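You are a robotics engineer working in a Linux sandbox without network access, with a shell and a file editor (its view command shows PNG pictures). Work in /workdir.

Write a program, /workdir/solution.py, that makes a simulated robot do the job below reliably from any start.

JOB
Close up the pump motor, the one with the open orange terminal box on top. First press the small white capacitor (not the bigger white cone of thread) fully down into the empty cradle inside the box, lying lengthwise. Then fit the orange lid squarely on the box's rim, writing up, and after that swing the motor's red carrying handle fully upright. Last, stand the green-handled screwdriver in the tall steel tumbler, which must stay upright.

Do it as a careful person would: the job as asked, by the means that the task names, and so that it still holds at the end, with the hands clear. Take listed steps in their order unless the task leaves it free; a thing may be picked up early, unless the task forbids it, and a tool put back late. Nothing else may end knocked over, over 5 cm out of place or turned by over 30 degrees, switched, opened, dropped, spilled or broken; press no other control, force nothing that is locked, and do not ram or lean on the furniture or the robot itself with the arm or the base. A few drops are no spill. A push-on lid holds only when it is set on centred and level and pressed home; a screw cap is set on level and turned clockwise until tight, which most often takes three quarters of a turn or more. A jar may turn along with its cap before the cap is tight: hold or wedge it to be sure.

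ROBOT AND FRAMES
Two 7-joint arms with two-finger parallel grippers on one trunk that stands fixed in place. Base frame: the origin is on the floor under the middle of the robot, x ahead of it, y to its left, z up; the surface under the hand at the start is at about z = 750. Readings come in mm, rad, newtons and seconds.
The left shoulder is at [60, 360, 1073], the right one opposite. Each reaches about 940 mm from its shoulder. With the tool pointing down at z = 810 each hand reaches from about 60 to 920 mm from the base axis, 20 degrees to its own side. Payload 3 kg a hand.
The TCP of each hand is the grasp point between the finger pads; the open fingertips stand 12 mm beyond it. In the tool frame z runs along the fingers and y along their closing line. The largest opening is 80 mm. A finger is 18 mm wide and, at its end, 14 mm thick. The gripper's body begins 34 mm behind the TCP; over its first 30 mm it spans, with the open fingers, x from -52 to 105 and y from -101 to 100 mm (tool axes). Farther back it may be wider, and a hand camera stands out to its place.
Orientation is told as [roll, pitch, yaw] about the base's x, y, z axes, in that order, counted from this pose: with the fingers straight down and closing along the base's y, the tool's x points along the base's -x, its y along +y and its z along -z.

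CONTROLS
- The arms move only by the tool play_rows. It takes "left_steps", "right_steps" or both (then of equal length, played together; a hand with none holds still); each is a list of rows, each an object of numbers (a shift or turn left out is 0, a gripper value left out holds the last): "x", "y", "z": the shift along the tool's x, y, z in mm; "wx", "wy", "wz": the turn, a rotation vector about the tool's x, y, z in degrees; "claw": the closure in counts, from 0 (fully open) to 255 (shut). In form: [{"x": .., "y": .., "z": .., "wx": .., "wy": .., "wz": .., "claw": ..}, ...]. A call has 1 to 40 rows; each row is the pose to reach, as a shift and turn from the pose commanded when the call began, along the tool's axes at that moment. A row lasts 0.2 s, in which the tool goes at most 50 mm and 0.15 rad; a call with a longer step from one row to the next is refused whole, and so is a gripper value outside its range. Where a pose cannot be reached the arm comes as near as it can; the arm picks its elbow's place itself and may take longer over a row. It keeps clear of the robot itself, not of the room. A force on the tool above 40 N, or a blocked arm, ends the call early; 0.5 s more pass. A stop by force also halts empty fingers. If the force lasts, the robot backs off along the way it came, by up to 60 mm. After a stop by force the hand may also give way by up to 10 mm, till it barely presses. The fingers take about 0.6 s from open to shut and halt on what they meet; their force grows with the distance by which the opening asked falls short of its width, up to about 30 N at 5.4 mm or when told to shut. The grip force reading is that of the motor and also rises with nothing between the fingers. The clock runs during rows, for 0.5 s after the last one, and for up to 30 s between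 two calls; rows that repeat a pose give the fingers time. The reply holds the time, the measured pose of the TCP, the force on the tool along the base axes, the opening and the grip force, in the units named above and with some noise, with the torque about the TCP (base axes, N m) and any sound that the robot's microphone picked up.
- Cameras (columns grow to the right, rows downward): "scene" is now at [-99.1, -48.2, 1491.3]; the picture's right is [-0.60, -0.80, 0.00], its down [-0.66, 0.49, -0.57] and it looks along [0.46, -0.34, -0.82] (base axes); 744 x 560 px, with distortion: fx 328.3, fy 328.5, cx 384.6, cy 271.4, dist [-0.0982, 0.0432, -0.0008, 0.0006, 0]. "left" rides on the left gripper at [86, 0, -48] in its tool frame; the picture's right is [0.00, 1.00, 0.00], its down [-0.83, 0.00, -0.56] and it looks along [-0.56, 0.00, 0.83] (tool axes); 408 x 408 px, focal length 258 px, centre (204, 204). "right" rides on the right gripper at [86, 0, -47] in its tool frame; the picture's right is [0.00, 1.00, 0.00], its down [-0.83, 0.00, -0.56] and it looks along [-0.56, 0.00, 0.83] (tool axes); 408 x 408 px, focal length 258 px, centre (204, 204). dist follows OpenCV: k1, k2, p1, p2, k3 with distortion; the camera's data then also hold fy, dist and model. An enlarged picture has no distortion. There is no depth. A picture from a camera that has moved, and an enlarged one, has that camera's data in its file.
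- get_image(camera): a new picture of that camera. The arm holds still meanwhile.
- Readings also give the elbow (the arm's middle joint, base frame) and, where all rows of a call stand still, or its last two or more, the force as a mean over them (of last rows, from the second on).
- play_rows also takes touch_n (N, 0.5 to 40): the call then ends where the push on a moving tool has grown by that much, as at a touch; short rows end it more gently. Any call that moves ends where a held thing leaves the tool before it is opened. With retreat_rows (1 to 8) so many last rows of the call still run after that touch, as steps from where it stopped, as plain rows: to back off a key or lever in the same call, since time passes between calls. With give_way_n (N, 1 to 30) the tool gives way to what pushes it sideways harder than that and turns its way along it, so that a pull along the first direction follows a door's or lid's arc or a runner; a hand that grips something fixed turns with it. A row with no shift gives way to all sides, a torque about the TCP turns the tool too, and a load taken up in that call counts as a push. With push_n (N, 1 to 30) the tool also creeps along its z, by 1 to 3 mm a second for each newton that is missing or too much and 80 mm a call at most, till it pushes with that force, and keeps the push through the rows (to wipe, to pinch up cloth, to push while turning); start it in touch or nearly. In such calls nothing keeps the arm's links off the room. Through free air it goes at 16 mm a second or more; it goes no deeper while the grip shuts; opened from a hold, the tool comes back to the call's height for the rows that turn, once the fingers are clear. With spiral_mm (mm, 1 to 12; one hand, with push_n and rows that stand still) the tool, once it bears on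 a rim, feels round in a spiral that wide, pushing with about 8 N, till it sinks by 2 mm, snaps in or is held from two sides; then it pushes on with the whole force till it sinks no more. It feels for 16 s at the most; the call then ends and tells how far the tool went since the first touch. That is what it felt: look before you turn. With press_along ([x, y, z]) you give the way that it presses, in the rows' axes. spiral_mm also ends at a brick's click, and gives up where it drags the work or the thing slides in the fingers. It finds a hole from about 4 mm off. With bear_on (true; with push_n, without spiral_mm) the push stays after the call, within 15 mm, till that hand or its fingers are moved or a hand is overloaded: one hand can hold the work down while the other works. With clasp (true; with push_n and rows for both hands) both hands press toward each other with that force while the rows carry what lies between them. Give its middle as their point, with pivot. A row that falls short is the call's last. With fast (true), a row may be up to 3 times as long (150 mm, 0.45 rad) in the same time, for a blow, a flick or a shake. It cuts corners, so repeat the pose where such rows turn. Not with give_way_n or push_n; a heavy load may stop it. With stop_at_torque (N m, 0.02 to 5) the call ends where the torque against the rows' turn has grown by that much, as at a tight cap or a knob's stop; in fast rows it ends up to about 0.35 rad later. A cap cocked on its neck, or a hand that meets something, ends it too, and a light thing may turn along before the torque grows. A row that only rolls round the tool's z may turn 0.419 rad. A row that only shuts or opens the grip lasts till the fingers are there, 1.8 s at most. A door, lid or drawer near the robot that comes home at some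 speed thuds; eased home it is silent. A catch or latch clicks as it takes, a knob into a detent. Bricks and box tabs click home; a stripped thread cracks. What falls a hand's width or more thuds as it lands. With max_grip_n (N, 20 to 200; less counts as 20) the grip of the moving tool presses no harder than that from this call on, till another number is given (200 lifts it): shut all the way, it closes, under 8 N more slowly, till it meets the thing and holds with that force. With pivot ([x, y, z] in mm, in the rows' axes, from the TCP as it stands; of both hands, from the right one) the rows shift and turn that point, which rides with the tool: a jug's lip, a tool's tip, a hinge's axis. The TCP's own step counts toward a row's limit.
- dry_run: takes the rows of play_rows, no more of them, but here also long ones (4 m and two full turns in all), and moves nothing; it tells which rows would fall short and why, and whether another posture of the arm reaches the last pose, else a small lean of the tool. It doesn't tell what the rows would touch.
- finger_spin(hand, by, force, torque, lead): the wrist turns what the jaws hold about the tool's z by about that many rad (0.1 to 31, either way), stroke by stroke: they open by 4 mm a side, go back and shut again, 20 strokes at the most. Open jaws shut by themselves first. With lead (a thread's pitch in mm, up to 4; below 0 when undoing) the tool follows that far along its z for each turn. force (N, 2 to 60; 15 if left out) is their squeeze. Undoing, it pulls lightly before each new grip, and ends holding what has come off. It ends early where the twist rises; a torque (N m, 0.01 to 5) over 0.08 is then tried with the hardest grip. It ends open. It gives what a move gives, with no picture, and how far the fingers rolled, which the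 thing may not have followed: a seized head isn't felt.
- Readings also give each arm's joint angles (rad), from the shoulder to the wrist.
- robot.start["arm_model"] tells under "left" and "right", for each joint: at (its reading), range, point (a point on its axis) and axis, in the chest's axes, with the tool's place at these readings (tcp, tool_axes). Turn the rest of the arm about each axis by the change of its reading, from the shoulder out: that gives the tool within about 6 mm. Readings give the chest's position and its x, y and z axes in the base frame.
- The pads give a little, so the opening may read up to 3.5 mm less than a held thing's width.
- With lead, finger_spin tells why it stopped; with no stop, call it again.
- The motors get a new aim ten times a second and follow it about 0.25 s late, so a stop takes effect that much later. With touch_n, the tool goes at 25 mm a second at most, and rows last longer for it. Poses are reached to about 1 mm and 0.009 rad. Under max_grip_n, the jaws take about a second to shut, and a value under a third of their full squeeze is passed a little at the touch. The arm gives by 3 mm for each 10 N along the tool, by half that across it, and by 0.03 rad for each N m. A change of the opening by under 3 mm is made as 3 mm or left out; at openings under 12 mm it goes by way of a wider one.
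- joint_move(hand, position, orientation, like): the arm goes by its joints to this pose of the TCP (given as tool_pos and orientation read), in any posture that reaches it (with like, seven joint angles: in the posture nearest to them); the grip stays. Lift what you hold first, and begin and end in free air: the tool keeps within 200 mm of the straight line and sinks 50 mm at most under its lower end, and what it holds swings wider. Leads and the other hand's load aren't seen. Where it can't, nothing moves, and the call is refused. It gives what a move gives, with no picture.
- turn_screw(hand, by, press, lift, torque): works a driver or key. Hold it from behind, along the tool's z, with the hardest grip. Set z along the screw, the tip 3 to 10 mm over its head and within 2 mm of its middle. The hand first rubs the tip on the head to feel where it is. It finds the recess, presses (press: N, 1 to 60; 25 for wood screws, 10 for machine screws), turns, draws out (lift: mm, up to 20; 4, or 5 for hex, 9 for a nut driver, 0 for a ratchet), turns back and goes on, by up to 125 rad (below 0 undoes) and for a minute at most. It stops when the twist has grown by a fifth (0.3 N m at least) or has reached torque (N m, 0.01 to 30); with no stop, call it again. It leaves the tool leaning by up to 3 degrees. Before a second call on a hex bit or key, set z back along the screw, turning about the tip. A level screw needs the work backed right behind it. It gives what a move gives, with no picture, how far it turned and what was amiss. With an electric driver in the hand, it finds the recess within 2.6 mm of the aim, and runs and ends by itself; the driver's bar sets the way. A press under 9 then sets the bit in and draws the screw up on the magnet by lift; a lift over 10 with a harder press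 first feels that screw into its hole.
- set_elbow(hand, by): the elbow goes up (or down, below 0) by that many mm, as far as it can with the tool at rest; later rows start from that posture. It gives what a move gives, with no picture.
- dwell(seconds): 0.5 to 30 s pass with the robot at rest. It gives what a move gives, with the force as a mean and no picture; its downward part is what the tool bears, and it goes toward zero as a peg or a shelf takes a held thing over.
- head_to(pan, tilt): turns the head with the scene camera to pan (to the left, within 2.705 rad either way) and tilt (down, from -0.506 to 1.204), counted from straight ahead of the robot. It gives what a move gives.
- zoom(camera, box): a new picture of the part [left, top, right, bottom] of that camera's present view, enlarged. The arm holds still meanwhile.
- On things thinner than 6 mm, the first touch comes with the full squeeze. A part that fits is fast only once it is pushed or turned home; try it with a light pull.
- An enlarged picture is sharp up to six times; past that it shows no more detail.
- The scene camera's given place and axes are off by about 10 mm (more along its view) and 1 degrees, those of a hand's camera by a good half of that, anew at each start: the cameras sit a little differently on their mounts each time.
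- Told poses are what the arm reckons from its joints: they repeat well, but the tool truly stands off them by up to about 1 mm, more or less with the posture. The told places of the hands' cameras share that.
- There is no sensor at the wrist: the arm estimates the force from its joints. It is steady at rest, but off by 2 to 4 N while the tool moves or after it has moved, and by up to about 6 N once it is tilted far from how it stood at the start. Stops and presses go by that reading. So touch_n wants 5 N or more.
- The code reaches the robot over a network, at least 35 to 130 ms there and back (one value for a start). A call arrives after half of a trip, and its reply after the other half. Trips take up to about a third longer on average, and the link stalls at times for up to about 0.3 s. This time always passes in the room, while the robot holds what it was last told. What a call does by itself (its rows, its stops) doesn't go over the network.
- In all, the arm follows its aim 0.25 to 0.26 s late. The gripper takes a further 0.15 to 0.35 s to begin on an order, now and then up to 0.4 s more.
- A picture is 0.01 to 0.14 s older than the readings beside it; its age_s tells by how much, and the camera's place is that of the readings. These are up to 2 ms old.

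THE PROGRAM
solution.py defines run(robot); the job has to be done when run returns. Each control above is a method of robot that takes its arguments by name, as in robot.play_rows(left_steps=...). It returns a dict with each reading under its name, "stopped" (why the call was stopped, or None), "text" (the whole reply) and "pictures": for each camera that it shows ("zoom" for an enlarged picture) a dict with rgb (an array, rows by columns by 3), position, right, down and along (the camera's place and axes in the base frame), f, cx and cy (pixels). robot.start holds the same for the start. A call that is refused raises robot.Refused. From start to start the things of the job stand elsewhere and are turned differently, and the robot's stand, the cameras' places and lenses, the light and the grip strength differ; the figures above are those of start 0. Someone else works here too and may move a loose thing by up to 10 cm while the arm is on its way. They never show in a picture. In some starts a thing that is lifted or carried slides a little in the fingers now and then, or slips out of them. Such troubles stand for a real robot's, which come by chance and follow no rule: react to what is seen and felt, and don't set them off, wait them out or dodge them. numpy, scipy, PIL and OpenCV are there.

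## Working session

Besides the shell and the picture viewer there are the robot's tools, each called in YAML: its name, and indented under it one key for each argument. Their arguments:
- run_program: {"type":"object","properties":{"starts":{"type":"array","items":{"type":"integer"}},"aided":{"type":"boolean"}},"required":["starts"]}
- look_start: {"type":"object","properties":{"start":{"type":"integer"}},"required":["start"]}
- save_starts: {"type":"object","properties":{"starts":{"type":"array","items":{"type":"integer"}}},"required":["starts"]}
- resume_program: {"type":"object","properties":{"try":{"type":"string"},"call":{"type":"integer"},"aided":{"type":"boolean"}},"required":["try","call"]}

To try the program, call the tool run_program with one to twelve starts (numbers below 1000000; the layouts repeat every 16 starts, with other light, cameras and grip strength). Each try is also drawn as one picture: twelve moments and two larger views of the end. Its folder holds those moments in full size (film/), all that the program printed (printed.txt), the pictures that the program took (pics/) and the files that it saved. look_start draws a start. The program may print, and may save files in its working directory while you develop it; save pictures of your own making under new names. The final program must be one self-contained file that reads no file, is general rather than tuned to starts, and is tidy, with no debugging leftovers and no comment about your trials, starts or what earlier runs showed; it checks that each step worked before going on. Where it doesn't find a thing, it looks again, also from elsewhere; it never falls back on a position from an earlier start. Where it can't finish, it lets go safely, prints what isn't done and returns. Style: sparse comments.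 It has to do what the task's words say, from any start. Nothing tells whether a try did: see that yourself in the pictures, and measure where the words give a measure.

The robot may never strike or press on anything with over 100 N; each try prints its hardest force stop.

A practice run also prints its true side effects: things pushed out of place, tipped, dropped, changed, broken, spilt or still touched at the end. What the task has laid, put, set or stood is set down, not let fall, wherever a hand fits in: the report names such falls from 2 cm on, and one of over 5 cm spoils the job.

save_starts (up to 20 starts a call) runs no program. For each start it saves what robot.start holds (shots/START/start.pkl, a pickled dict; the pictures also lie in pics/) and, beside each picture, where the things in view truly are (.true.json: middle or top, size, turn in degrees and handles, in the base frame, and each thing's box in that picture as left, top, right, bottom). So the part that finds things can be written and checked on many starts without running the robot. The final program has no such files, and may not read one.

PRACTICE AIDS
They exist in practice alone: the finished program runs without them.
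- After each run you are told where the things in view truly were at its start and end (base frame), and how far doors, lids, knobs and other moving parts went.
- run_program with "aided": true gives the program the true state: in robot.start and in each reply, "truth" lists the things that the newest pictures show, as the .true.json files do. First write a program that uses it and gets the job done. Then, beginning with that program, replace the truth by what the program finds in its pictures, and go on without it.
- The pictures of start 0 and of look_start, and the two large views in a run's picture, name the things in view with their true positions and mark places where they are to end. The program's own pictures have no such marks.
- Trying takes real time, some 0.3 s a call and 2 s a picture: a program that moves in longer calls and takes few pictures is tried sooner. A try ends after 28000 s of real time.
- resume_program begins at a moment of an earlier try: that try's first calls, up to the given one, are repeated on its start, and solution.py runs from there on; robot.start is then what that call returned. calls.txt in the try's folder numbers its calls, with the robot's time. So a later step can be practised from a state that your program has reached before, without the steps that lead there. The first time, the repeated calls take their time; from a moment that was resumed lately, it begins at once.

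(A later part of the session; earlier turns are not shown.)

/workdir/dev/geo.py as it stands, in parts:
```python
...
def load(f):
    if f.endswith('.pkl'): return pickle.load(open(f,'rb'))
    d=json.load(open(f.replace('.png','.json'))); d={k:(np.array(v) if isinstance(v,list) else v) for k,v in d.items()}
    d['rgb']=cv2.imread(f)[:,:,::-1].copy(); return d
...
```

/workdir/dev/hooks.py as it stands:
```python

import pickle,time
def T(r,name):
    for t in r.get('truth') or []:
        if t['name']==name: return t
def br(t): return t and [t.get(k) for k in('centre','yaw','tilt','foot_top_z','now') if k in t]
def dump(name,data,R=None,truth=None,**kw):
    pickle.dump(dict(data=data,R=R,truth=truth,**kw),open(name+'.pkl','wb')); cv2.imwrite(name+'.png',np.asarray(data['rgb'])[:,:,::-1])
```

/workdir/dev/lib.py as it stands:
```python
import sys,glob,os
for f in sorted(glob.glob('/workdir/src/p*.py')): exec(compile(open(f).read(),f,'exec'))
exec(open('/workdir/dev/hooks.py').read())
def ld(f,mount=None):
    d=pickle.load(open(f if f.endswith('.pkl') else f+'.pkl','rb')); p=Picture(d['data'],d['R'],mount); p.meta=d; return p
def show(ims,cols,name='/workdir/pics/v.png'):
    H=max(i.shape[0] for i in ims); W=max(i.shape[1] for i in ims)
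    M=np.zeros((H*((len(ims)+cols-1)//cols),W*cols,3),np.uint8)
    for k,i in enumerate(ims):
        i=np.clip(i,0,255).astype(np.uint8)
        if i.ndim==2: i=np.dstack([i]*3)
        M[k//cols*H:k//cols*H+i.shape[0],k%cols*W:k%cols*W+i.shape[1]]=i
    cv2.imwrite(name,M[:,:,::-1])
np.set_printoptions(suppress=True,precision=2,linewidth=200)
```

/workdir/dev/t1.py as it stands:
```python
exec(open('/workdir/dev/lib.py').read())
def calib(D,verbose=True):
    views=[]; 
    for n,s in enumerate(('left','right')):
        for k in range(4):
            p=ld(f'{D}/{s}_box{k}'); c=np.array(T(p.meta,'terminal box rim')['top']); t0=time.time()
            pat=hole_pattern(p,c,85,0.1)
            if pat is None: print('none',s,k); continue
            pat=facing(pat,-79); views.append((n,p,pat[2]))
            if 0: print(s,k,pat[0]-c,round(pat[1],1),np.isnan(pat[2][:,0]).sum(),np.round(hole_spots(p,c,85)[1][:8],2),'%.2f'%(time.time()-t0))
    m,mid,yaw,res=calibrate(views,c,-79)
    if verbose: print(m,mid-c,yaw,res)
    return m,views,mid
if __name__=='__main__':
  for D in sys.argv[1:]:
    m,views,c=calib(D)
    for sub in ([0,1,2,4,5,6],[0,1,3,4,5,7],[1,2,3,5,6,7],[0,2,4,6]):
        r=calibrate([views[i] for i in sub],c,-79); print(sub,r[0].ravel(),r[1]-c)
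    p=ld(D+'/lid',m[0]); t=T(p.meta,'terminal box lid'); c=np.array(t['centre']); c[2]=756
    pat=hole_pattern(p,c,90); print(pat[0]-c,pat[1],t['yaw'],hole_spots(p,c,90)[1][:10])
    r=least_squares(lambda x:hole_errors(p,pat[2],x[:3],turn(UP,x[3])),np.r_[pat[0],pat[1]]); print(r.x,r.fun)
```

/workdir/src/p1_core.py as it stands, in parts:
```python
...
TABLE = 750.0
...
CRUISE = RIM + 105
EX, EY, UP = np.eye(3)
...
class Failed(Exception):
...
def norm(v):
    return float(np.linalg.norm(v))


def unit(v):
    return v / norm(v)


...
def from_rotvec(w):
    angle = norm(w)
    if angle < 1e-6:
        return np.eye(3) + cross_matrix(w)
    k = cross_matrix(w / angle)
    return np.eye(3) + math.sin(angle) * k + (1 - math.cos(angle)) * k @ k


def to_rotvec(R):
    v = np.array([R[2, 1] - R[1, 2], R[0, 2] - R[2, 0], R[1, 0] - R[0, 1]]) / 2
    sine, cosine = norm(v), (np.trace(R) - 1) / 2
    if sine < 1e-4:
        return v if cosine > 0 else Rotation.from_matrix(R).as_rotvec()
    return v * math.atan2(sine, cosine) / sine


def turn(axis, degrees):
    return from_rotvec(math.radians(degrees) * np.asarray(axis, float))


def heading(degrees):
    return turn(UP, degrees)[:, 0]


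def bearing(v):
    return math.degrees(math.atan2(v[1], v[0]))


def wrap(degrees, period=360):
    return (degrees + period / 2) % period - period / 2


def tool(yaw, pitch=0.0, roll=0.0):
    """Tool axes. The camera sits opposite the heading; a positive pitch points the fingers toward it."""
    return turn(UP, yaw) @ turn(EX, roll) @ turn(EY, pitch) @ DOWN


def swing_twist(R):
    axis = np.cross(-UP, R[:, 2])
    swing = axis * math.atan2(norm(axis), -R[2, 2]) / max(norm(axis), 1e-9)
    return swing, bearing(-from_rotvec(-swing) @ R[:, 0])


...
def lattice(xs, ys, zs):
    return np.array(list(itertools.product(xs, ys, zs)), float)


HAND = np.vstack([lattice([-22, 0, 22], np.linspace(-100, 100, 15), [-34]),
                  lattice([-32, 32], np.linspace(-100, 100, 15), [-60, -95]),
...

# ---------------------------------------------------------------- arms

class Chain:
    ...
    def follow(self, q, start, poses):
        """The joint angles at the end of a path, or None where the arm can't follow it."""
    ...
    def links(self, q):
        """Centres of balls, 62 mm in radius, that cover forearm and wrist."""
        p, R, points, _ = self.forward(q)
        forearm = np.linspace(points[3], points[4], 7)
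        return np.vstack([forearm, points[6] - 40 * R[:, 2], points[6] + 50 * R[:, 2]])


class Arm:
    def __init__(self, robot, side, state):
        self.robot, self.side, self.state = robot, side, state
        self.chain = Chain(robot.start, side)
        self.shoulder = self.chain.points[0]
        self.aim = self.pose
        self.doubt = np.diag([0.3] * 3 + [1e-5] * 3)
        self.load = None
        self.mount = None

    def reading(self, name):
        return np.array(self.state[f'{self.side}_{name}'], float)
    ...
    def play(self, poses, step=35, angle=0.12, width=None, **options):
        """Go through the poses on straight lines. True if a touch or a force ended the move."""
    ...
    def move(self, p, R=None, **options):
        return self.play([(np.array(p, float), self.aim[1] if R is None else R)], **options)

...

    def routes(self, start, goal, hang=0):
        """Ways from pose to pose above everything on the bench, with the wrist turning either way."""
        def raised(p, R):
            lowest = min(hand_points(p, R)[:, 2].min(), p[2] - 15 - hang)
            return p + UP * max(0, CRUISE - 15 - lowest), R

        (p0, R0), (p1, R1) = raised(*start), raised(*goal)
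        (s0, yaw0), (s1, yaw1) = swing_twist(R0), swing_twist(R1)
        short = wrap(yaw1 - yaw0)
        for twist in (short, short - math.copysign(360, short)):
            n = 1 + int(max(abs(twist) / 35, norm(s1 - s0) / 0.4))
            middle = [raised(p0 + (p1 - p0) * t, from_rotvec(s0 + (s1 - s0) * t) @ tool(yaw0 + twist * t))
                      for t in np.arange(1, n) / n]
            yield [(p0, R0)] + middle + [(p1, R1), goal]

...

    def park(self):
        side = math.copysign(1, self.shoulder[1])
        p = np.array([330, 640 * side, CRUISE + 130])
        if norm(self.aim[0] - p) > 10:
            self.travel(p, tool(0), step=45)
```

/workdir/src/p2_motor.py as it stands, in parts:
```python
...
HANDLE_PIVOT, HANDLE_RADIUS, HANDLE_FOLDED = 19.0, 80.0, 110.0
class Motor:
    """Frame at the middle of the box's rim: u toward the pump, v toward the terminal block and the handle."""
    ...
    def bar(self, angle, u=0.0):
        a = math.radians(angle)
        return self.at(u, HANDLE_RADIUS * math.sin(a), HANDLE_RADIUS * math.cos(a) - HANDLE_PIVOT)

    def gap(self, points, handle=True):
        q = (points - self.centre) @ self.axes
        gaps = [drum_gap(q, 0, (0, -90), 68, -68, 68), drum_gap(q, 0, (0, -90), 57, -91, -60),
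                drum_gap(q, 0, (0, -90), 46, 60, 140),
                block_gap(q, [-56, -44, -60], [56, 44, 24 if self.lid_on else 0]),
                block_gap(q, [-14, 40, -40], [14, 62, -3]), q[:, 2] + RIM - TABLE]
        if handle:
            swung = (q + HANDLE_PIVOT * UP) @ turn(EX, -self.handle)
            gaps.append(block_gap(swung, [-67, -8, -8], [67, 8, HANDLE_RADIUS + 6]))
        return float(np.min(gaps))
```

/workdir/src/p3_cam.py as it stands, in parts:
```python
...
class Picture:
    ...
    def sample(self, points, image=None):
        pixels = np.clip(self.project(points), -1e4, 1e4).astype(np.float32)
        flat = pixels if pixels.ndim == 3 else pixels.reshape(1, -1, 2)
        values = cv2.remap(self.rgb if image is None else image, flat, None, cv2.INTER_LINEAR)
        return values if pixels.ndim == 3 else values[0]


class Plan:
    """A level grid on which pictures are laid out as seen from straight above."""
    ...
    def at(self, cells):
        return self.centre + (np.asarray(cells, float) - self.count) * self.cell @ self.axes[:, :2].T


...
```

View /workdir/pics/v.png

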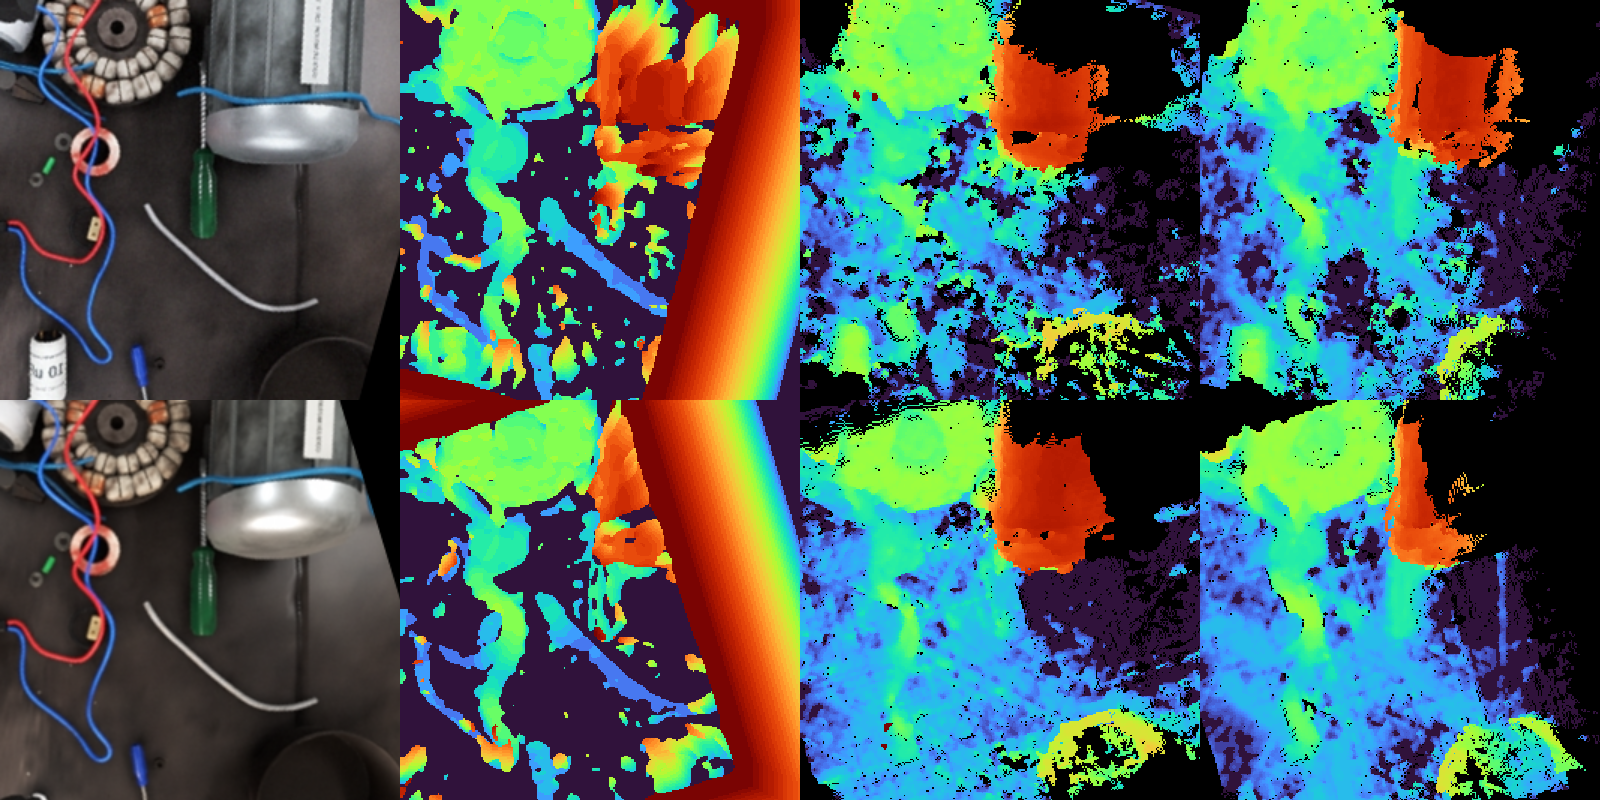

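```bash
cd /workdir; python - <<'E'
s=open('src/p1_core.py').read()
a=s.index("HAND = np.vstack"); b=s.index("# ---------------------------------------------------------------- arms")
s=s[:a]+'''# The hand as blocks (low and high corner) in the tool frame: body, sensor block, camera, wrist.
BODY = np.array([[[-17, -92, -60], [17, 92, -36]], [[-22, -101, -112], [22, 101, -48]],
                 [[-53, -19, -82], [0, 19, -44]], [[20, -6, -100], [85, 6, -65]], [[76, -15, -80], [110, 15, -47]],
                 [[-46, -46, -240], [46, 46, -106]], [[-30, -92, -155], [30, 92, -106]]], float)
BODY_CORNERS = np.vstack([lattice(*block.T) for block in BODY])


def finger_blocks(width):
    half = width / 2
    one = np.array([[[-9, half, -3], [9, half + 14, 12]], [[-11, half + 4, -36], [11, half + 28, -14]]])
    return np.vstack([one, np.sort(one * [1, -1, 1], axis=1)])


def fingertip_depth(R, width):
    """How far the lowest corner of the fingers lies under the TCP."""
    return -float((lattice([-9, 9], [-width / 2 - 14, width / 2 + 14], [12]) @ R[2]).min())


def clearance(p, R, width, cloud, fingers=True):
    """The least gap between the hand and a cloud of points, or between its body and the bench."""
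    gap = p[2] + (BODY_CORNERS @ R[2]).min() - TABLE - 6
    q = (cloud - p) @ R
    q = q[(np.abs(q - [28, 0, -114]) < [112, 131, 156]).all(1)]
    for low, high in np.vstack([BODY, finger_blocks(width)]) if fingers else BODY:
        d = np.maximum(low - q, q - high)
        gap = (np.linalg.norm(np.maximum(d, 0), axis=1) + np.minimum(d.max(1), 0)).min(initial=gap)
    return min(float(gap), 30.0)


def block_cloud(low, high):
    counts = np.ceil((np.array(high) - low) / 7).astype(int) + 1
    points = lattice(*[np.linspace(a, b, n) for a, b, n in zip(low, high, counts)])
    return points[((points == low) | (points == high)).any(1)]


def drum_cloud(radius, start, end):
    """Surface points of a cylinder round the x axis."""
    def ring(x, r):
        angles = np.linspace(0, 2 * math.pi, int(r) + 4, endpoint=False)
        return np.c_[np.full(len(angles), x), r * np.cos(angles), r * np.sin(angles)]

    return np.vstack([ring(x, radius) for x in np.arange(start, end, 8)]
                     + [ring(x, r) for x in (start, end) for r in np.arange(radius, 0, -9)])


'''+s[b:]
s=s.replace("""        self.load = None
        self.mount = None
""","""        self.load = None
        self.carried = np.zeros((1, 3))
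        self.mount = None
""")
a=s.index("    def routes(self"); b=s.index("    def park(self)")
s=s[:a]+'''    def slack(self, p, R):
        """How much farther the arm could stretch at this pose."""
        q = (self.shoulder - p) @ R
        return 708 - math.hypot(math.hypot(q[0], q[1]) - 88, q[2] + 207)

    def routes(self, start, goal, carried):
        """Ways from pose to pose above everything on the bench, with the wrist turning either way."""
        def raised(p, R):
            lowest = p[2] + min((np.vstack([BODY_CORNERS, carried]) @ R[2]).min(), -15)
            p = p + UP * max(0, CRUISE - 15 - lowest)
            return p + heading(bearing(self.shoulder - p)) * max(0, 4 - self.slack(p, R)), R

        (p0, R0), (p1, R1) = raised(*start), raised(*goal)
        (s0, yaw0), (s1, yaw1) = swing_twist(R0), swing_twist(R1)
        short = wrap(yaw1 - yaw0)
        for twist in (short, short - math.copysign(360, short)):
            n = 1 + int(max(abs(twist) / 35, norm(s1 - s0) / 0.4))
            middle = [raised(p0 + (p1 - p0) * t, from_rotvec(s0 + (s1 - s0) * t) @ tool(yaw0 + twist * t))
                      for t in np.arange(1, n) / n]
            yield [(p0, R0)] + middle + [(p1, R1), goal]

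    def plan(self, legs, carried=None):
        """The route to the first leg and each leg's last joint angles, or None if out of reach."""
        if min(self.slack(*pose) for leg in legs for pose in leg) < 0:
            return None
        q, here, first, postures = self.joints, self.aim, None, []
        for leg in legs:
            for route in self.routes(here, leg[0], carried if first and carried is not None else self.carried):
                end = self.chain.follow(q, here, route + leg[1:])
                if end is not None:
                    break
            else:
                return None
            q, here, first = end, leg[-1], first or route
            postures.append(q)
        return first, postures

    def travel(self, p, R, step=35, width=None):
        plan = self.plan([[(p, R)]])
        if plan is None:
            raise Failed(f'the {self.side} arm finds no way')
        self.play(plan[0] + [(p, R)], step=step, width=width)
        if norm(self.pose[0] - p) > 2.5:
            self.move(p, R, step=10)
        if norm(self.pose[0] - p) > 4 or norm(to_rotvec(self.pose[1].T @ R)) > 0.04:
            raise Failed(f'the {self.side} arm falls short')

'''+s[b:]
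s=s.replace("""        self.load = None
        self.move(self.aim[0], width=width)""","""        self.load, self.carried = None, np.zeros((1, 3))
        self.move(self.aim[0], width=width)""")
open('src/p1_core.py','w').write(s)
s=open('src/p2_motor.py').read()
a=s.index("    def gap(self")
s=s[:a]+'''    def cloud(self, handle=True):
        drums = np.vstack([drum_cloud(68, -68, 68), drum_cloud(57, -90, -68), drum_cloud(46, 68, 120)]) - 90 * UP
        parts = [drums[drums[:, 2] > -130], block_cloud([-55, -43, -40], [55, 43, 24 if self.lid_on else 0]),
                 block_cloud([-12, 42, -30], [12, 60, -5])]
        if handle:
            parts.append(block_cloud([-66, -7, 0], [66, 7, HANDLE_RADIUS + 5]) @ turn(EX, self.handle) - HANDLE_PIVOT * UP)
        return self.centre + np.vstack(parts) @ self.axes.T
'''
open('src/p2_motor.py','w').write(s)
E
cat >> src/p3_cam.py <<'E'


def stereo_heights(first, second, grid):
    """Heights over the bench in the grid's cells, NaN where unseen, from two pictures taken at one level."""
    base = second.position - first.position
    plan = Plan(grid.centre, grid.count * grid.cell + 60, 1.2, bearing(base))
    pair = [np.pad((255 * (picture.sample(plan.points) / 255) ** 0.6).astype(np.uint8), ((0, 0), (64, 0), (0, 0)))
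            for picture in (first, second)]
    matcher = cv2.StereoSGBM_create(-4, 48, 5, P1=600, P2=3600, disp12MaxDiff=1, uniquenessRatio=12,
                                    speckleWindowSize=100, speckleRange=1, mode=cv2.STEREO_SGBM_MODE_HH)
    shift = matcher.compute(*pair)[:, 64:] / 16 * plan.cell
    points = plan.points + (first.position - plan.points) * (shift / (shift + norm(base[:2])))[..., None]
    points = points[(shift > -3) & (pair[0][:, 64:].max(2) > 0)]
    cells = np.round((points - grid.centre)[:, :2] / grid.cell).astype(int) + grid.count
    inside = ((cells >= 0) & (cells <= 2 * grid.count)).all(1)
    cells, size = tuple(cells[inside].T[::-1]), grid.points.shape[:2]
    total, count = np.zeros(size), np.zeros(size)
    np.add.at(total, cells, points[inside, 2] - TABLE)
    np.add.at(count, cells, 1)
    return np.where(count >= 5, total / np.maximum(count, 1), np.nan)


def clutter_cloud(pictures, centre):
    """What stands on the bench round a point, as columns of points."""
    grid = Plan([centre[0], centre[1], TABLE], 200, 5)
    heights = np.fmin(*[stereo_heights(pictures[0], other, grid) for other in pictures[1:]])
    heights = cv2.medianBlur(np.nan_to_num(heights).clip(0, 180).astype(np.uint8), 3).astype(float)
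    return np.vstack([grid.points[heights > depth + 16] + (heights[heights > depth + 16, None] - depth) * UP
                      for depth in range(0, 170, 20)])
E
cat > src/p6_plan.py <<'E'


# ---------------------------------------------------------------- choosing grips

GRIP_RADIUS, DRIVER_TIP, DRIVER_BUTT = 12.0, 116.0, 32.0
TUMBLER_RADIUS, TUMBLER_HEIGHT, TUMBLER_FLOOR = 37.0, 114.0, 7.0


def crowding(gap, wanted=14):
    return max(0.0, wanted - gap) ** 2 / 10


def choose(options, cloud, least=3):
    """The cheapest option whose poses are clear of the cloud and in reach.

    An option is a dict with arm, cost, width and legs (lists of poses that the hand passes on straight lines).
    """
    ranked = []
    for option in options:
        poses = [pose for leg in option['legs'] for pose in leg]
        if min(option['arm'].slack(*pose) for pose in poses) < 0:
            continue
        gap = 30
        for pose in option.get('check', option['legs'][0][1:]):
            gap = min(gap, clearance(*pose, option['width'], cloud))
            if gap < least:
                break
        else:
            ranked.append(dict(option, gap=gap, cost=option['cost'] + crowding(gap)))
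    for option in sorted(ranked, key=lambda o: o['cost'])[:60]:
        arm = option['arm']
        plan = arm.plan(option['legs'], option.get('carried'))
        if plan is not None and all(links_clear(arm.chain.links(q), cloud) for q in plan[1]):
            return option
    return None


def links_clear(balls, cloud):
    return balls[:, 2].min() > TABLE + 140 and min(np.linalg.norm(cloud - ball, axis=1).min() for ball in balls) > 68


def capacitor_grips(arms, motor, centre, yaw):
    """By its two ends, so that the terminals come to face the contacts."""
    for arm, side, pitch in itertools.product(arms, (90, -90), (0, 12, 25, -12)):
        R, placed = tool(yaw + side, pitch), tool(motor.yaw + side, pitch if abs(pitch) < 20 else 0)
        p, over = centre + 5 * UP, motor.at(0, -14, 0)
        yield dict(arm=arm, cost=abs(pitch) / 3 + norm(p - arm.shoulder) / 200, width=80, side=side,
                   legs=[[(p + 75 * UP, R), (p, R)], [(over + 60 * UP, placed), (over, placed)]])


def lid_grips(arms, motor, centre, yaw):
    """By the raised tab at one end, with the lid pointing away from the camera."""
    for arm, end, way, pitch in itertools.product(arms, (0, 180), (0, 180), (0, 10, -10)):
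        R, placed = tool(yaw + end, pitch), tool(motor.yaw + way, pitch)
        p = centre + 20.5 * UP - (48 + abs(pitch) / 8) * heading(yaw + end)
        over = motor.at(0, 0, 19) - 48 * heading(motor.yaw + way)
        yield dict(arm=arm, cost=abs(pitch) + norm(p - arm.shoulder) / 200 + way / 900, width=68, yaw=yaw + end,
                   legs=[[(p + 70 * UP, R), (p, R)], [(over + 60 * UP, placed), (over, placed)]])


def lid_twists(arms, motor, centre, yaw, cloud):
    """Two fingertips on its top turn the lid till the hand has room at one of its ends."""
    away = unit((centre - motor.centre) * [1, 1, 0])
    for angle, slide in itertools.product((25, -25, 40, -40, 55, -55, 70, -70), (0, 12, 24)):
        moved = centre + slide * away
        room = max(clearance(*o['legs'][0][1], 68, cloud) for o in lid_grips(arms[:1], motor, moved, yaw + angle)
                   if o['cost'] < 9)
        sweep = min(np.linalg.norm((cloud - moved)[cloud[:, 2] < TABLE + 45, :2], axis=1), default=99) - 62
        if room < 8:
            continue
        for arm, start in itertools.product(arms, range(0, 360, 20)):
            p, q = centre + (LID_TOP + 12) * UP + 8 * away, moved + (LID_TOP + 12) * UP + 8 * away
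            leg = [(p + 50 * UP, tool(start)), (p, tool(start)), (q, tool(start + angle * 0.2)),
                   (q, tool(start + angle * 1.1))]
            cost = abs(angle) / 20 + slide / 8 + crowding(room, 22) + crowding(sweep, 6) + norm(p - arm.shoulder) / 200
            yield dict(arm=arm, cost=cost, width=36, legs=[leg])


def handle_pose(motor, angle, grip):
    """The tool on the handle's bar; it turns less than the handle, which rolls between the pads."""
    tilt = grip['tilt'] - (HANDLE_FOLDED - angle) * grip['follow']
    R = motor.axes @ turn(EX, -tilt) @ tool(grip['side'], grip['pitch'])
    return motor.bar(angle, grip['u']) - 3 * R[:, 2], R


def handle_grips(arms, motor):
    for arm, side, pitch, tilt, u in itertools.product(arms, (0, 180), (0, 15, 30, -15, -30), (52, 45), (26, -22)):
        grip = dict(side=side, pitch=pitch, tilt=tilt, u=u, follow=0.6)
        swing = [handle_pose(motor, angle, grip) for angle in np.linspace(motor.handle, 0, 6)]
        p, R = swing[0]
        yield dict(grip, arm=arm, cost=abs(pitch) / 8 + (52 - tilt) / 5 + (u < 0) * 2 + norm(p - arm.shoulder) / 200,
                   width=32, legs=[[(p - 70 * R[:, 2], R)] + swing])


def tumbler_cloud(centre):
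    return drum_cloud(TUMBLER_RADIUS, 0, TUMBLER_HEIGHT)[:, ::-1] + [centre[0], centre[1], TABLE]


def standing_poses(arm, tip, along, tumbler):
    """Ways to stand the driver, held with its tip and axis given in the tool frame, leaning on the tumbler's wall."""
    across = unit(np.cross(EY, along))
    own = np.c_[along, across, np.cross(along, across)]
    facing_wrist = unit(UP - along * along[2])
    for azimuth, (lean, toward) in itertools.product(range(0, 360, 20), ((14, 0), (14, 60), (14, -60), (0, 0))):
        level = heading(azimuth) * math.copysign(1, facing_wrist @ across)
        upright = np.c_[-UP, level, np.cross(-UP, level)] @ own.T
        R = turn(heading(azimuth + toward + 90), lean) @ upright
        foot = np.array([tumbler[0], tumbler[1], TABLE + TUMBLER_FLOOR]) - heading(azimuth + toward) * lean * 0.8
        entry = np.array([tumbler[0], tumbler[1], TABLE + TUMBLER_HEIGHT])
        leg = [(entry + 35 * UP - upright @ tip, upright), (entry - 45 * UP - upright @ tip, upright),
               (foot + 8 * UP - R @ tip, R), (foot - R @ tip, R)]
        cost = abs(wrap(azimuth - bearing(tumbler - arm.shoulder))) / 40 + abs(toward) / 60 + (lean == 0) * 4
        yield dict(arm=arm, cost=cost, width=45, legs=[leg])


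def driver_grips(arms, centre, yaw):
    """Across the handle near its butt; the shaft is drawn out backward before it is lifted."""
    along = heading(yaw)
    tip = centre + DRIVER_TIP * along
    stances = [(0, -10), (0, 0), (0, -18), (180, 20), (180, 30)]
    for arm, (flip, pitch), roll, back, draw in itertools.product(arms, stances, (0, 4, 8, 12), (14, 6), (65, 30)):
        inward = heading(bearing(arm.shoulder - centre))
        outward = -math.copysign(1, inward @ heading(yaw + flip + 90))
        R = tool(yaw + flip, pitch, roll * outward)
        p = centre - back * along
        p[2] = TABLE + 1 + fingertip_depth(R, 34)
        p = p + R[:, 1] * [1, 1, 0] * ((centre - p) @ R[:, 1])
        tipped = turn(heading(yaw + 90), 8)
        lifted = tip + 2 * UP + tipped @ (p - tip)
        drawn = lifted - draw * along + inward * draw / 4
        leg = [(p + 70 * UP, R), (p, R), (lifted, tipped @ R), (drawn, tipped @ R),
               (drawn + 110 * UP + 20 * inward - 15 * along, tipped @ R)]
        cost = roll ** 2 / 25 + abs(pitch + 10) / 12 + (14 - back) / 4 + (65 - draw) / 4
        yield dict(arm=arm, cost=cost + crowding(arm.slack(p, R), 8), width=34, legs=[leg],
                   tip=R.T @ (tip - p), along=R.T @ along)


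def driver_hooks(arms, centre, yaw):
    """Shut fingers behind the handle rake it toward the robot."""
    along = heading(yaw)
    fingers = lattice([-9, 0, 9], np.linspace(-14, 14, 5), np.linspace(-12, 12, 7))
    for arm in arms:
        out = heading(yaw + 90) * math.copysign(1, heading(yaw + 90) @ (centre - arm.shoulder))
        for way, pitch, roll, back, pull in itertools.product(range(0, 360, 15), (0, 15, 25, 35), (0, 10, -10),
                                                              (20, 10), (40, 28)):
            R = tool(way, pitch, roll)
            p = centre - back * along
            p[2] = TABLE + 2 + fingertip_depth(R, 0)
            points = fingers @ R.T + p - centre
            points = points[np.abs(points[:, 2]) < GRIP_RADIUS + 4]
            p = p + out * (np.sqrt((GRIP_RADIUS + 4) ** 2 - points[:, 2] ** 2) - points @ out).max()
            end = p - (pull + 4) * out
            yield dict(arm=arm, cost=pitch / 15 + abs(roll) / 10 + (20 - back) / 6 + (40 - pull) / 4, width=0,
                       legs=[[(p + 70 * UP, R), (p, R), ((p + end) / 2, R), (end, R)]])
E
cat > dev/t3.py <<'E'
exec(open('/workdir/dev/lib.py').read())
from t1 import calib
import json
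class Fake:
    def __init__(s,n): s.start=pickle.load(open(f'/workdir/shots/{n}/start.pkl','rb'))
def truth(n):
    th={}
    for c in ['scene','left','right']:
        for t in json.load(open(f'/workdir/shots/{n}/pics/000_{c}.true.json'))['things']: th.setdefault(t['name'],t)
    return th
def desc(o):
    if o is None: return None
    p,R=o['legs'][0][1]; s,y=swing_twist(R)
    return f"{o['arm'].side[0]} c{o['cost']:.1f} gap{o['gap']:.0f} slack{o['arm'].slack(p,R):.0f} yaw{y:.0f} z{np.round(R[:,2],2)}"
if __name__=='__main__':
  D='runs/013_start11'; m,_,_=calib(D,False); ps=[ld(f'{D}/st{k}',m[1]) for k in (0,1,3)]; c0=np.array([900,-137,760.5])
  cl=clutter_cloud(ps,c0); d=cl-c0; cl=cl[~((np.abs(d[:,0])<24)&(np.abs(d[:,1])<42)&(d[:,2]<22))]; print(len(cl))
  for n in map(int,sys.argv[1:]):
    r=Fake(n); th=truth(n); st=dict(r.start); arms=[Arm(r,h,st) for h in('left','right')]
    mo=Motor(th['terminal box rim']['top'],-79.2); t0=time.time(); print('L',n)
    t=th['new capacitor']; print(' cap',desc(choose(capacitor_grips(arms,mo,np.array(t['centre']),t['yaw']),mo.cloud())))
    t=th['terminal box lid']; C=np.array(t['centre'][:2]+[750]); o=choose(lid_grips(arms,mo,C,t['yaw']),mo.cloud(),8); print(' lid',desc(o))
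    if o is None:
        o=choose(lid_twists(arms,mo,C,t['yaw'],mo.cloud()),mo.cloud()); l=o['legs'][0]; print('  twist',desc(o),norm(l[3][0]-l[1][0]),np.degrees(to_rotvec(l[3][1]@l[1][1].T))[2])
    mo.lid_on=True; o=choose(handle_grips(arms,mo),mo.cloud(False)); print(' handle',desc(o),o and [o[k] for k in('side','pitch','tilt','u')])
    mo.handle=0; C=np.array(th['green screwdriver']['handles'][0]); C[2]=760.5; cloud=np.vstack([cl-c0+C,mo.cloud()]); yaw=-90
    for k in range(3):
        o=choose(driver_grips(arms,C,yaw),cloud); print(' driver',desc(o))
        if o: break
        h=choose(driver_hooks(arms,C,yaw),cloud,0); print('  hook',desc(h))
        if not h: break
        l=h['legs'][0]; pull=norm(l[3][0]-l[1][0])-4; tip=C+116*heading(yaw); yaw+=np.degrees(pull/132); C=tip-116*heading(yaw); print('  pull',pull,yaw)
    if o:
        tu=np.array(th['steel tumbler']['centre']); a=o['arm']
        print(' stand',desc(choose(standing_poses(a,o['tip'],o['along'],tu),np.vstack([tumbler_cloud(tu),mo.cloud()]))))
    print(' t %.0f'%(time.time()-t0))
E
python dev/t3.py 0 1 2 3 7 8 11 13
```

```text
3890
L 0
 cap None
 lid NoneTraceback (most recent call last):
  File "/workdir/dev/t3.py", line 24, in <module>
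    o=choose(lid_twists(arms,mo,C,t['yaw'],mo.cloud()),mo.cloud()); l=o['legs'][0]; print('  twist',desc(o),norm(l[3][0]-l[1][0]),np.degrees(to_rotvec(l[3][1]@l[1][1].T))[2])
                                                                      ~^^^^^^^^
TypeError: 'NoneType' object is not subscriptable
```

```bash
cd /workdir; sed -i 's/return np.vstack(\[forearm, points\[6\] - 40 \* R\[:, 2\], points\[6\] + 50 \* R\[:, 2\]\])/return np.vstack([forearm, p - 207 * R[:, 2]])/' src/p1_core.py; sed -i 's/TABLE + 140 and/TABLE + 130 and/' src/p6_plan.py; python dev/t3.py 0 1 2 3 7 8 11 13
```

```text
3890
L 0
 cap r c3.4 gap30 slack180 yaw-15 z[ 0.  0. -1.]
 lid l c2.7 gap30 slack327 yaw-94 z[ 0.  0. -1.]
 handle None None
 driver r c0.0 gap19 slack63 yaw-90 z[ 0.   -0.17 -0.98]
 stand r c5.8 gap12 slack490 yaw100 z[ 0.17 -0.97 -0.17]
 t 1
L 1
 cap l c3.2 gap30 slack227 yaw-54 z[ 0.  0. -1.]
 lid l c2.6 gap30 slack371 yaw-33 z[ 0.  0. -1.]
 handle None None
 driver l c5.6 gap14 slack3 yaw-91 z[ 0.13 -0.31 -0.94]
 stand l c5.0 gap7 slack192 yaw100 z[ 0.17 -0.94 -0.31]
 t 1
L 2
 cap l c3.7 gap30 slack120 yaw0 z[ 0.  0. -1.]
 lid None
  twist l c4.0 gap30 slack325 yaw-80 z[ 0.  0. -1.] 0.0 -27.499999999999968
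 handle None None
 driver None
  hook None
 t 2
L 3
 cap l c3.1 gap30 slack245 yaw-69 z[ 0.  0. -1.]
 lid None
  twist l c6.6 gap13 slack254 yaw-120 z[ 0.  0. -1.] 12.000000000000009 44.000000000000014
 handle None None
 driver r c0.6 gap19 slack13 yaw-90 z[ 0.07 -0.17 -0.98]
 stand r c5.1 gap12 slack508 yaw140 z[ 0.75 -0.63 -0.17]
 t 3
L 7
 cap r c3.5 gap21 slack159 yaw177 z[ 0.  0. -1.]
 lid None
  twist l c4.3 gap15 slack241 yaw-140 z[ 0.  0. -1.] 0.0 27.500000000000007
 handle None None
 driver r c0.0 gap19 slack16 yaw-90 z[ 0.   -0.17 -0.98]
 stand r c4.7 gap12 slack484 yaw140 z[ 0.75 -0.63 -0.17]
 t 3
L 8
 cap l c3.8 gap30 slack85 yaw0 z[ 0.  0. -1.]
 lid None
  twist l c6.8 gap12 slack266 yaw-60 z[ 0.  0. -1.] 12.00000000000002 -44.000000000000014
 handle None None
 driver None
  hook None
 t 3
L 11
 cap l c4.1 gap30 slack19 yaw0 z[ 0.  0. -1.]
 lid None
  twist l c5.2 gap22 slack208 yaw-100 z[ 0.  0. -1.] 0.0 44.00000000000001
 handle None None
 driver None
  hook None
 t 2
L 13
 cap l c3.0 gap30 slack271 yaw-89 z[ 0.  0. -1.]
 lid None
  twist r c4.9 gap20 slack272 yaw-60 z[ 0.  0. -1.] 0.0 -44.000000000000014
 handle None None
 driver r c0.0 gap19 slack63 yaw-90 z[ 0.   -0.17 -0.98]
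 stand r c4.9 gap12 slack543 yaw140 z[ 0.75 -0.63 -0.17]
 t 3
```

```bash
cd /workdir; cat > dev/t4.py <<'E'
exec(open('/workdir/dev/lib.py').read())
from t3 import *
D='runs/013_start11'; m,_,_=calib(D,False); ps=[ld(f'{D}/st{k}',m[1]) for k in (0,1,3)]; c0=np.array([900,-137,760.5])
cl=clutter_cloud(ps,c0); d=cl-c0; cl=cl[~((np.abs(d[:,0])<24)&(np.abs(d[:,1])<42)&(d[:,2]<22))]
H=np.zeros((81,81)); ij=np.round((cl-c0)[:,:2]/5).astype(int)+40; np.maximum.at(H,(ij[:,1],ij[:,0]),cl[:,2]-750)
print('   ',' '.join('%3d'%x for x in range(-140,101,10)))
for y in range(-100,141,10): print('%4d'%y+' '.join('%3d'%H[40+y//5,40+x//5] if H[40+y//5,40+x//5] else '  .' for x in range(-140,101,10)))
for n in (2,8,11):
    r=Fake(n); th=truth(n); st=dict(r.start); arms=[Arm(r,h,st) for h in('left','right')]
    mo=Motor(th['terminal box rim']['top'],-79.2); mo.lid_on=True
    o=next(handle_grips(arms[1:],mo)); print([round(clearance(*p,32,mo.cloud(False)),1) for p in o['legs'][0]],[round(clearance(*p,32,mo.cloud(False),False),1) for p in o['legs'][0]])
    C=np.array(th['green screwdriver']['handles'][0]); C[2]=760.5; cloud=cl-c0+C
    res=[]
    for o in driver_hooks(arms,C,-90):
        l=o['legs'][0]; s=min(o['arm'].slack(*p) for p in l)
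        if s>-10: res.append((round(min(clearance(*p,0,cloud) for p in l[1:]),1),round(s),round(o['arm'].slack(*l[1])),o['arm'].side,np.round(l[1][1][:,2],2),round(swing_twist(l[1][1])[1]),np.round(l[1][0]-C)))
    res.sort(key=lambda x:-x[0]); print(n,len(res)); [print(x) for x in res[:5]]
E
python dev/t4.py
```

```text
    -140 -130 -120 -110 -100 -90 -80 -70 -60 -50 -40 -30 -20 -10   0  10  20  30  40  50  60  70  80  90 100
-100 23   .   .  29  27  27  29  28  26  20   .  23  34  43  62  91 105 110 112 115 114 111 104 100  90
 -90 18   .   .  21  23   .   .   .   .   .   .   .  24  44  59  93 104 109 112 113 114 111 106  98  90
 -80  .   .   .   .   .   .   .   .   .   .   .   .   .  30  63  95 104 109  95 101 116 112 108 101  91
 -70  .   .  17  18  17   .   .   .   .   .   .   .   .   .  63  86  99  99  91 102 104 106 105  98  90
 -60  .   .  17  18  18  18   .   .   .   .   .   .   .   .  33  71  75  93  97 100  98 102 102  96  90
 -50  .   .  17  18  18  18   .   .   .   .   .   .   .   .  24  39  51  64  87 101 104 107 104  91  87
 -40  .   .  17  18  18  17   .   .   .   .   .   .   .   .   .   .   .  24  69  66 100 100  97   .   .
 -30  .   .   .  18   .   .   .   .   .   .   .   .   .   .   .   .   .   .   .   .   .   .   .   .   .
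 -20  .   .  18   .   .   .   .   .   .   .   .   .   .   .   .   .   .   .   .   .   .   .   .   .   .
 -10  .   .  22  25  19   .   .   .   .   .   .   .   .   .   .   .   .   .   .   .   .   .   .   .   .
   0  .   .   .  25  26  24   .   .   .   .   .   .   .   .   .   .   .   .   .   .   .   .   .   .   .
  10  .   .   .   .  26  27  18   .   .   .   .   .   .   .   .   .   .   .   .   .   .   .   .   .   .
  20  .   .   .   .   .  26  22   .   .   .   .   .   .   .   .   .   .   .   .   .   .   .   .   .   .
  30  .   .   .   .   .  20  25   .   .   .   .   .   .   .   .   .   .   .   .   .   .   .   .   .   .
  40  .   .   .   .   .   .   .   .   .   .   .   .   .   .   .   .   .   .   .   .   .   .   .   .   .
  50  .   .   .   .   .   .   .   .   .   .   .   .   .   .   .   .   .   .   .   .   .   .   .   .   .
  60  .   .   .   .   .   .   .   .   .   .   .   .   .   .   .   .   .   .   .   .   .   .   .   .   .
  70  .   .   .   .   .   .   .   .   .   .   .   .   .   .   .   .   .   .   .   .   .   .   .   .   .
  80  .   .   .   .   .   .   .   .   .   .   .   .   .   .   .   .   .   .   .   .   .   .   .   .   .
  90  .   .   .   .   .   .   .   .   .   .   .   .   .   .   .   .   .   .   .   .   .   .   .   .   .
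 100  .   .   .   .   .   .   .   .   .   .   .   .   .   .   .   .   .   .   .   .   .   .   .   .   .
 110  .   .   .  18  17   .   .   .   .   .   .   .   .   .   .   .   .   .   .   .   .   .   .   .   .
 120  .   .   .  25  21   .   .   .   .   .   .   .   .   .   .   .   .   .   .   .   .   .  17  22   .
 130 21   .   .   .  24  18   .   .   .   .   .   .   .   .   .   .   .   .   .   .   .  22  22  25  19
 140 25   .   .   .  17  18   .   .   .   .   .   .   .   .   .   .   .   .   .  23  23  21  21  26  39
[30.0, 4.6, 5.0, 0.3, 9.3, 21.8, 21.2] [30.0, 21.0, 30.0, 30.0, 30.0, 30.0, 30.0]
2 16
(9.4, -10, -10, 'left', array([ 0.51, -0.3 , -0.81]), 132, array([32., 20.,  9.]))
(7.7, -8, -8, 'left', array([ 0.57, -0.16, -0.81]), 147, array([31., 20.,  9.]))
(6.1, -7, -7, 'left', array([ 0.52, -0.29, -0.81]), 168, array([26., 10.,  9.]))
(5.9, -10, -10, 'left', array([ 0.51, -0.3 , -0.81]), 132, array([32., 20.,  9.]))
(5.4, -4, -4, 'left', array([ 0.52, -0.29, -0.81]), 168, array([26., 20.,  9.]))
[30.0, 4.6, 5.0, 0.3, 9.3, 21.8, 21.2] [30.0, 21.0, 30.0, 30.0, 30.0, 30.0, 30.0]
8 82
(5.9, -7, -7, 'right', array([ 0.57, -0.16, -0.81]), 147, array([31., 10.,  9.]))
(2.7, -9, -9, 'right', array([ 0.55, -0.15, -0.82]), 165, array([29., 20.,  6.]))
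(0.5, -5, -5, 'right', array([ 0.55, -0.15, -0.82]), 165, array([29., 10.,  6.]))
(-0.9, 1, 1, 'right', array([ 0.59, -0.01, -0.81]), 162, array([29., 20.,  9.]))
(-1.1, -9, -9, 'right', array([ 0.55, -0.15, -0.82]), 165, array([29., 20.,  6.]))
[30.0, 4.6, 5.0, 0.3, 9.3, 21.8, 21.2] [30.0, 21.0, 30.0, 30.0, 30.0, 30.0, 30.0]
11 0
```

```bash
cd /workdir; sed -i 's/return 708 - math.hypot/return 716 - math.hypot/' src/p1_core.py; python - <<'E'
s=open('/workdir/src/p6_plan.py').read()
s=s.replace("width=32, legs=[[(p - 70","width=20, legs=[[(p - 70")
a=s.index("def driver_hooks")
s=s[:a]+'''def driver_rakes(arms, centre, yaw):
    """Shut fingers rake the handle toward the robot: from behind it or, at full stretch, on its top."""
    along = heading(yaw)
    fingers = lattice([-9, 0, 9], [-14, 0, 14], np.linspace(-12, 12, 9))
    depths = ((3, 3, 0), (11, 2, 1), (16, 0, 4), (19, -6, 9))
    for arm, way, pitch, roll in itertools.product(arms, range(0, 360, 10), (0, 15, 25, 35, 42, 48), (0, 10, -10)):
        R = tool(way, pitch, roll)
        if arm.slack(centre + 25 * UP, R) < 0:
            continue
        out = heading(yaw + 90) * math.copysign(1, heading(yaw + 90) @ (centre - arm.shoulder))
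        for (height, margin, penalty), back, pull in itertools.product(depths, (18, 8), (40, 26)):
            p = centre - back * along
            p[2] = TABLE + height + fingertip_depth(R, 0)
            points = fingers @ R.T + p - centre
            points = points[np.abs(points[:, 2]) < GRIP_RADIUS]
            p = p + out * ((np.sqrt(GRIP_RADIUS ** 2 - points[:, 2] ** 2) - points @ out).max() + margin)
            end = p - (pull + 3) * out
            cost = penalty + pitch / 15 + abs(roll) / 10 + (18 - back) / 8 + (40 - pull) / 4
            yield dict(arm=arm, cost=cost + crowding(arm.slack(p, R), 5), width=0,
                       legs=[[(p + 50 * UP, R), (p, R), ((p + end) / 2, R), (end, R)]])
'''
open('/workdir/src/p6_plan.py','w').write(s)
E
sed -i 's/driver_hooks/driver_rakes/; s/print(.  pull.,pull,yaw)/print("  pull",pull,yaw,"tip h",l[1][0][2]-750-fingertip_depth(l[1][1],0))/' dev/t3.py; python dev/t3.py 0 1 2 3 7 8 11 | grep -v "cap\|lid\|twist"
```

```text
3890
L 0
 handle r c10.9 gap5 slack128 yaw-79 z[-0.77 -0.15 -0.62] [0, 0, 52, 26]
 driver r c0.0 gap19 slack71 yaw-90 z[ 0.   -0.17 -0.98]
 stand r c5.8 gap12 slack498 yaw100 z[ 0.17 -0.97 -0.17]
 t 1
L 1
 handle l c15.2 gap4 slack70 yaw-72 z[-0.7  -0.4  -0.59] [0, -15, 52, 26]
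 driver l c2.7 gap15 slack7 yaw-91 z[ 0.14 -0.17 -0.98]
 stand l c4.8 gap8 slack199 yaw100 z[ 0.17 -0.97 -0.17]
 t 1
L 2
 handle l c15.4 gap4 slack44 yaw-72 z[-0.7  -0.4  -0.59] [0, -15, 52, 26]
 driver None
  hook l c4.0 gap14 slack2 yaw140 z[ 0.44 -0.37 -0.82]
  pull 39.0 -73.0717015074984 tip h 10.999999999999984
 driver l c16.8 gap3 slack20 yaw-74 z[ 0.22 -0.26 -0.94]
 stand None
 t 8
L 3
 handle r c11.2 gap5 slack65 yaw-79 z[-0.77 -0.15 -0.62] [0, 0, 52, 26]
 driver r c0.0 gap19 slack8 yaw-90 z[ 0.   -0.17 -0.98]
 stand r c5.1 gap12 slack515 yaw140 z[ 0.75 -0.63 -0.17]
 t 3
L 7
 handle r c11.1 gap5 slack80 yaw-79 z[-0.77 -0.15 -0.62] [0, 0, 52, 26]
 driver r c0.0 gap19 slack24 yaw-90 z[ 0.   -0.17 -0.98]
 stand r c4.7 gap12 slack492 yaw140 z[ 0.75 -0.63 -0.17]
 t 3
L 8
 handle None None
 driver None
  hook None
 t 8
L 11
 handle None None
 driver None
  hook None
 t 5
```

```bash
cd /workdir; cat > dev/t4.py <<'E'
exec(open('/workdir/dev/lib.py').read())
from t3 import *
D='runs/013_start11'; m,_,_=calib(D,False); ps=[ld(f'{D}/st{k}',m[1]) for k in (0,1,3)]; c0=np.array([900,-137,760.5])
cl=clutter_cloud(ps,c0); d=cl-c0; cl=cl[~((np.abs(d[:,0])<24)&(np.abs(d[:,1])<42)&(d[:,2]<22))]
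for n in (8,11):
    r=Fake(n); th=truth(n); st=dict(r.start); arms=[Arm(r,h,st) for h in('left','right')]
    mo=Motor(th['terminal box rim']['top'],-79.2); mo.lid_on=True; mc=mo.cloud(False)
    for o in handle_grips(arms,mo):
        l=o['legs'][0]; s=min(o['arm'].slack(*p) for p in l)
        if s>0 and o['u']>0 and o['tilt']==52: pl=o['arm'].plan([l]); print(o['arm'].side,[o[k] for k in('side','pitch','tilt','u')],round(s),round(min(clearance(*p,20,mc) for p in l[1:]),1),pl and pl[1][0],o['arm'].plan([l[:1]]) is not None)
    C=np.array(th['green screwdriver']['handles'][0]); C[2]=760.5; cloud=cl-c0+C
    res=[]
    for o in driver_rakes(arms,C,-90):
        l=o['legs'][0]; s=min(o['arm'].slack(*p) for p in l)
        if s>-5: res.append((round(min(clearance(*p,0,cloud) for p in l[1:]),1),round(s),o['arm'].side,np.round(l[1][1][:,2],2),round(swing_twist(l[1][1])[1]),np.round(l[1][0]-C),o))
    res.sort(key=lambda x:-x[0]); print(n,len(res)); [print(x[:-1],x[-1]['arm'].plan(x[-1]['legs']) is not None) for x in res[:6]]
E
python dev/t4.py
```

```text
left [0, -30, 52, 26] 36 1.5 [ 0.71  0.32  0.11  2.14  0.5   0.14 -1.13] True
left [180, 30, 52, 26] 36 1.5 None False
right [0, 30, 52, 26] 0 1.8 [ 0.86  0.04 -0.42  2.39  0.99  0.56  0.94] True
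right [180, -30, 52, 26] 0 1.8 [ 0.05  0.04  0.39  2.4   0.95  0.54 -2.18] True
8 1976
(22.9, 2, 'right', array([ 0.4 , -0.14, -0.91]), 160, array([10., 18., 23.])) True
(22.9, 2, 'right', array([ 0.4 , -0.14, -0.91]), 160, array([10., 18., 23.])) True
(20.1, 1, 'right', array([ 0.39, -0.23, -0.89]), 172, array([ 4., 18., 25.])) True
(20.1, 1, 'right', array([ 0.39, -0.23, -0.89]), 172, array([ 4., 18., 25.])) True
(19.6, 1, 'right', array([ 0.48, -0.35, -0.81]), 127, array([11.,  8., 26.])) True
(19.1, 11, 'right', array([ 0.53, -0.26, -0.81]), 137, array([10., 18., 26.])) True
11 640
(14.9, -2, 'right', array([ 0.54, -0.24, -0.81]), 173, array([ 1.,  8., 26.])) False
(14.9, -2, 'right', array([ 0.54, -0.24, -0.81]), 173, array([ 1.,  8., 26.])) False
(14.5, 2, 'right', array([ 0.57, -0.14, -0.81]), -177, array([ 3., 18., 26.])) True
(14.5, 2, 'right', array([ 0.57, -0.14, -0.81]), -177, array([ 3., 18., 26.])) True
(13.7, -2, 'right', array([ 0.57, -0.16, -0.81]), 147, array([ 8.,  8., 26.])) False
(13.5, -2, 'right', array([ 0.57, -0.16, -0.81]), 147, array([ 8.,  8., 26.])) False
```

```bash
cd /workdir; cat > dev/t4.py <<'E'
exec(open('/workdir/dev/lib.py').read())
from t3 import *
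for n in (8,11,2):
    r=Fake(n); th=truth(n); st=dict(r.start); arms=[Arm(r,h,st) for h in('left','right')]
    mo=Motor(th['terminal box rim']['top'],-79.2); mo.lid_on=True; mc=mo.cloud(False); res=[]
    for arm,side,pitch,tilt,u in itertools.product(arms,(0,180),(0,15,25,35,45,55,-15,-25,-35),(30,35,40,45,52,60,68),(26,32,-24,-32)):
        g=dict(side=side,pitch=pitch,tilt=tilt,u=u,follow=0.6)
        l=[handle_pose(mo,a,g) for a in np.linspace(110,0,8)]; p,R=l[0]; l=[(p-50*R[:,2],R)]+l
        s=min(arm.slack(*p) for p in l)
        if s>-15: res.append((round(min(clearance(*p,18,mc) for p in l[1:]),1),round(min(clearance(*p,18,mc,False) for p in l[1:]),1),round(s),round(arm.slack(*l[1])),arm.side,side,pitch,tilt,u))
    res.sort(key=lambda x:-min(x[0],x[1]-3,x[2]+2)); print(n); [print(x) for x in res[:8]]
E
python dev/t4.py
```

```text
8
(4.0, 11.0, 58, 84, 'right', 0, 55, 60, 26)
(3.8, 7.5, 25, 40, 'left', 0, -35, 68, 26)
(3.8, 16.9, 25, 40, 'left', 180, 35, 68, 26)
(3.8, 13.7, 89, 99, 'left', 180, 45, 68, -24)
(3.8, 11.2, 13, 43, 'right', 0, 45, 68, -24)
(3.8, 10.2, 43, 71, 'right', 0, 55, 68, 26)
(3.6, 8.3, 42, 54, 'left', 0, -35, 60, 26)
(3.6, 7.5, 22, 37, 'left', 0, -35, 68, 32)
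11
(4.0, 11.0, 10, 38, 'right', 0, 55, 60, 26)
(3.8, 13.7, 28, 36, 'left', 180, 45, 68, -24)
(3.6, 10.2, 72, 72, 'left', 180, 55, 68, -32)
(3.4, 13.7, 32, 40, 'left', 180, 45, 68, -32)
(3.3, 17.6, 46, 52, 'left', 180, 45, 60, -32)
(3.3, 16.0, 81, 81, 'left', 180, 55, 60, -32)
(3.3, 16.0, 8, 37, 'right', 0, 55, 60, 32)
(3.1, 11.6, 4, 9, 'left', 180, 45, 68, 26)
2
(4.4, 26.2, 19, 50, 'left', 0, -15, 60, -32)
(4.4, 26.2, 19, 50, 'left', 180, 15, 60, -32)
(4.0, 12.0, 23, 53, 'left', 0, 0, 45, -32)
(4.0, 12.0, 23, 53, 'left', 180, 0, 45, -32)
(4.0, 11.0, 45, 65, 'right', 0, 55, 60, 26)
(3.8, 7.5, 50, 71, 'left', 0, -35, 68, 26)
(3.8, 16.9, 50, 71, 'left', 180, 35, 68, 26)
(3.8, 13.7, 105, 122, 'left', 180, 45, 68, -24)
```

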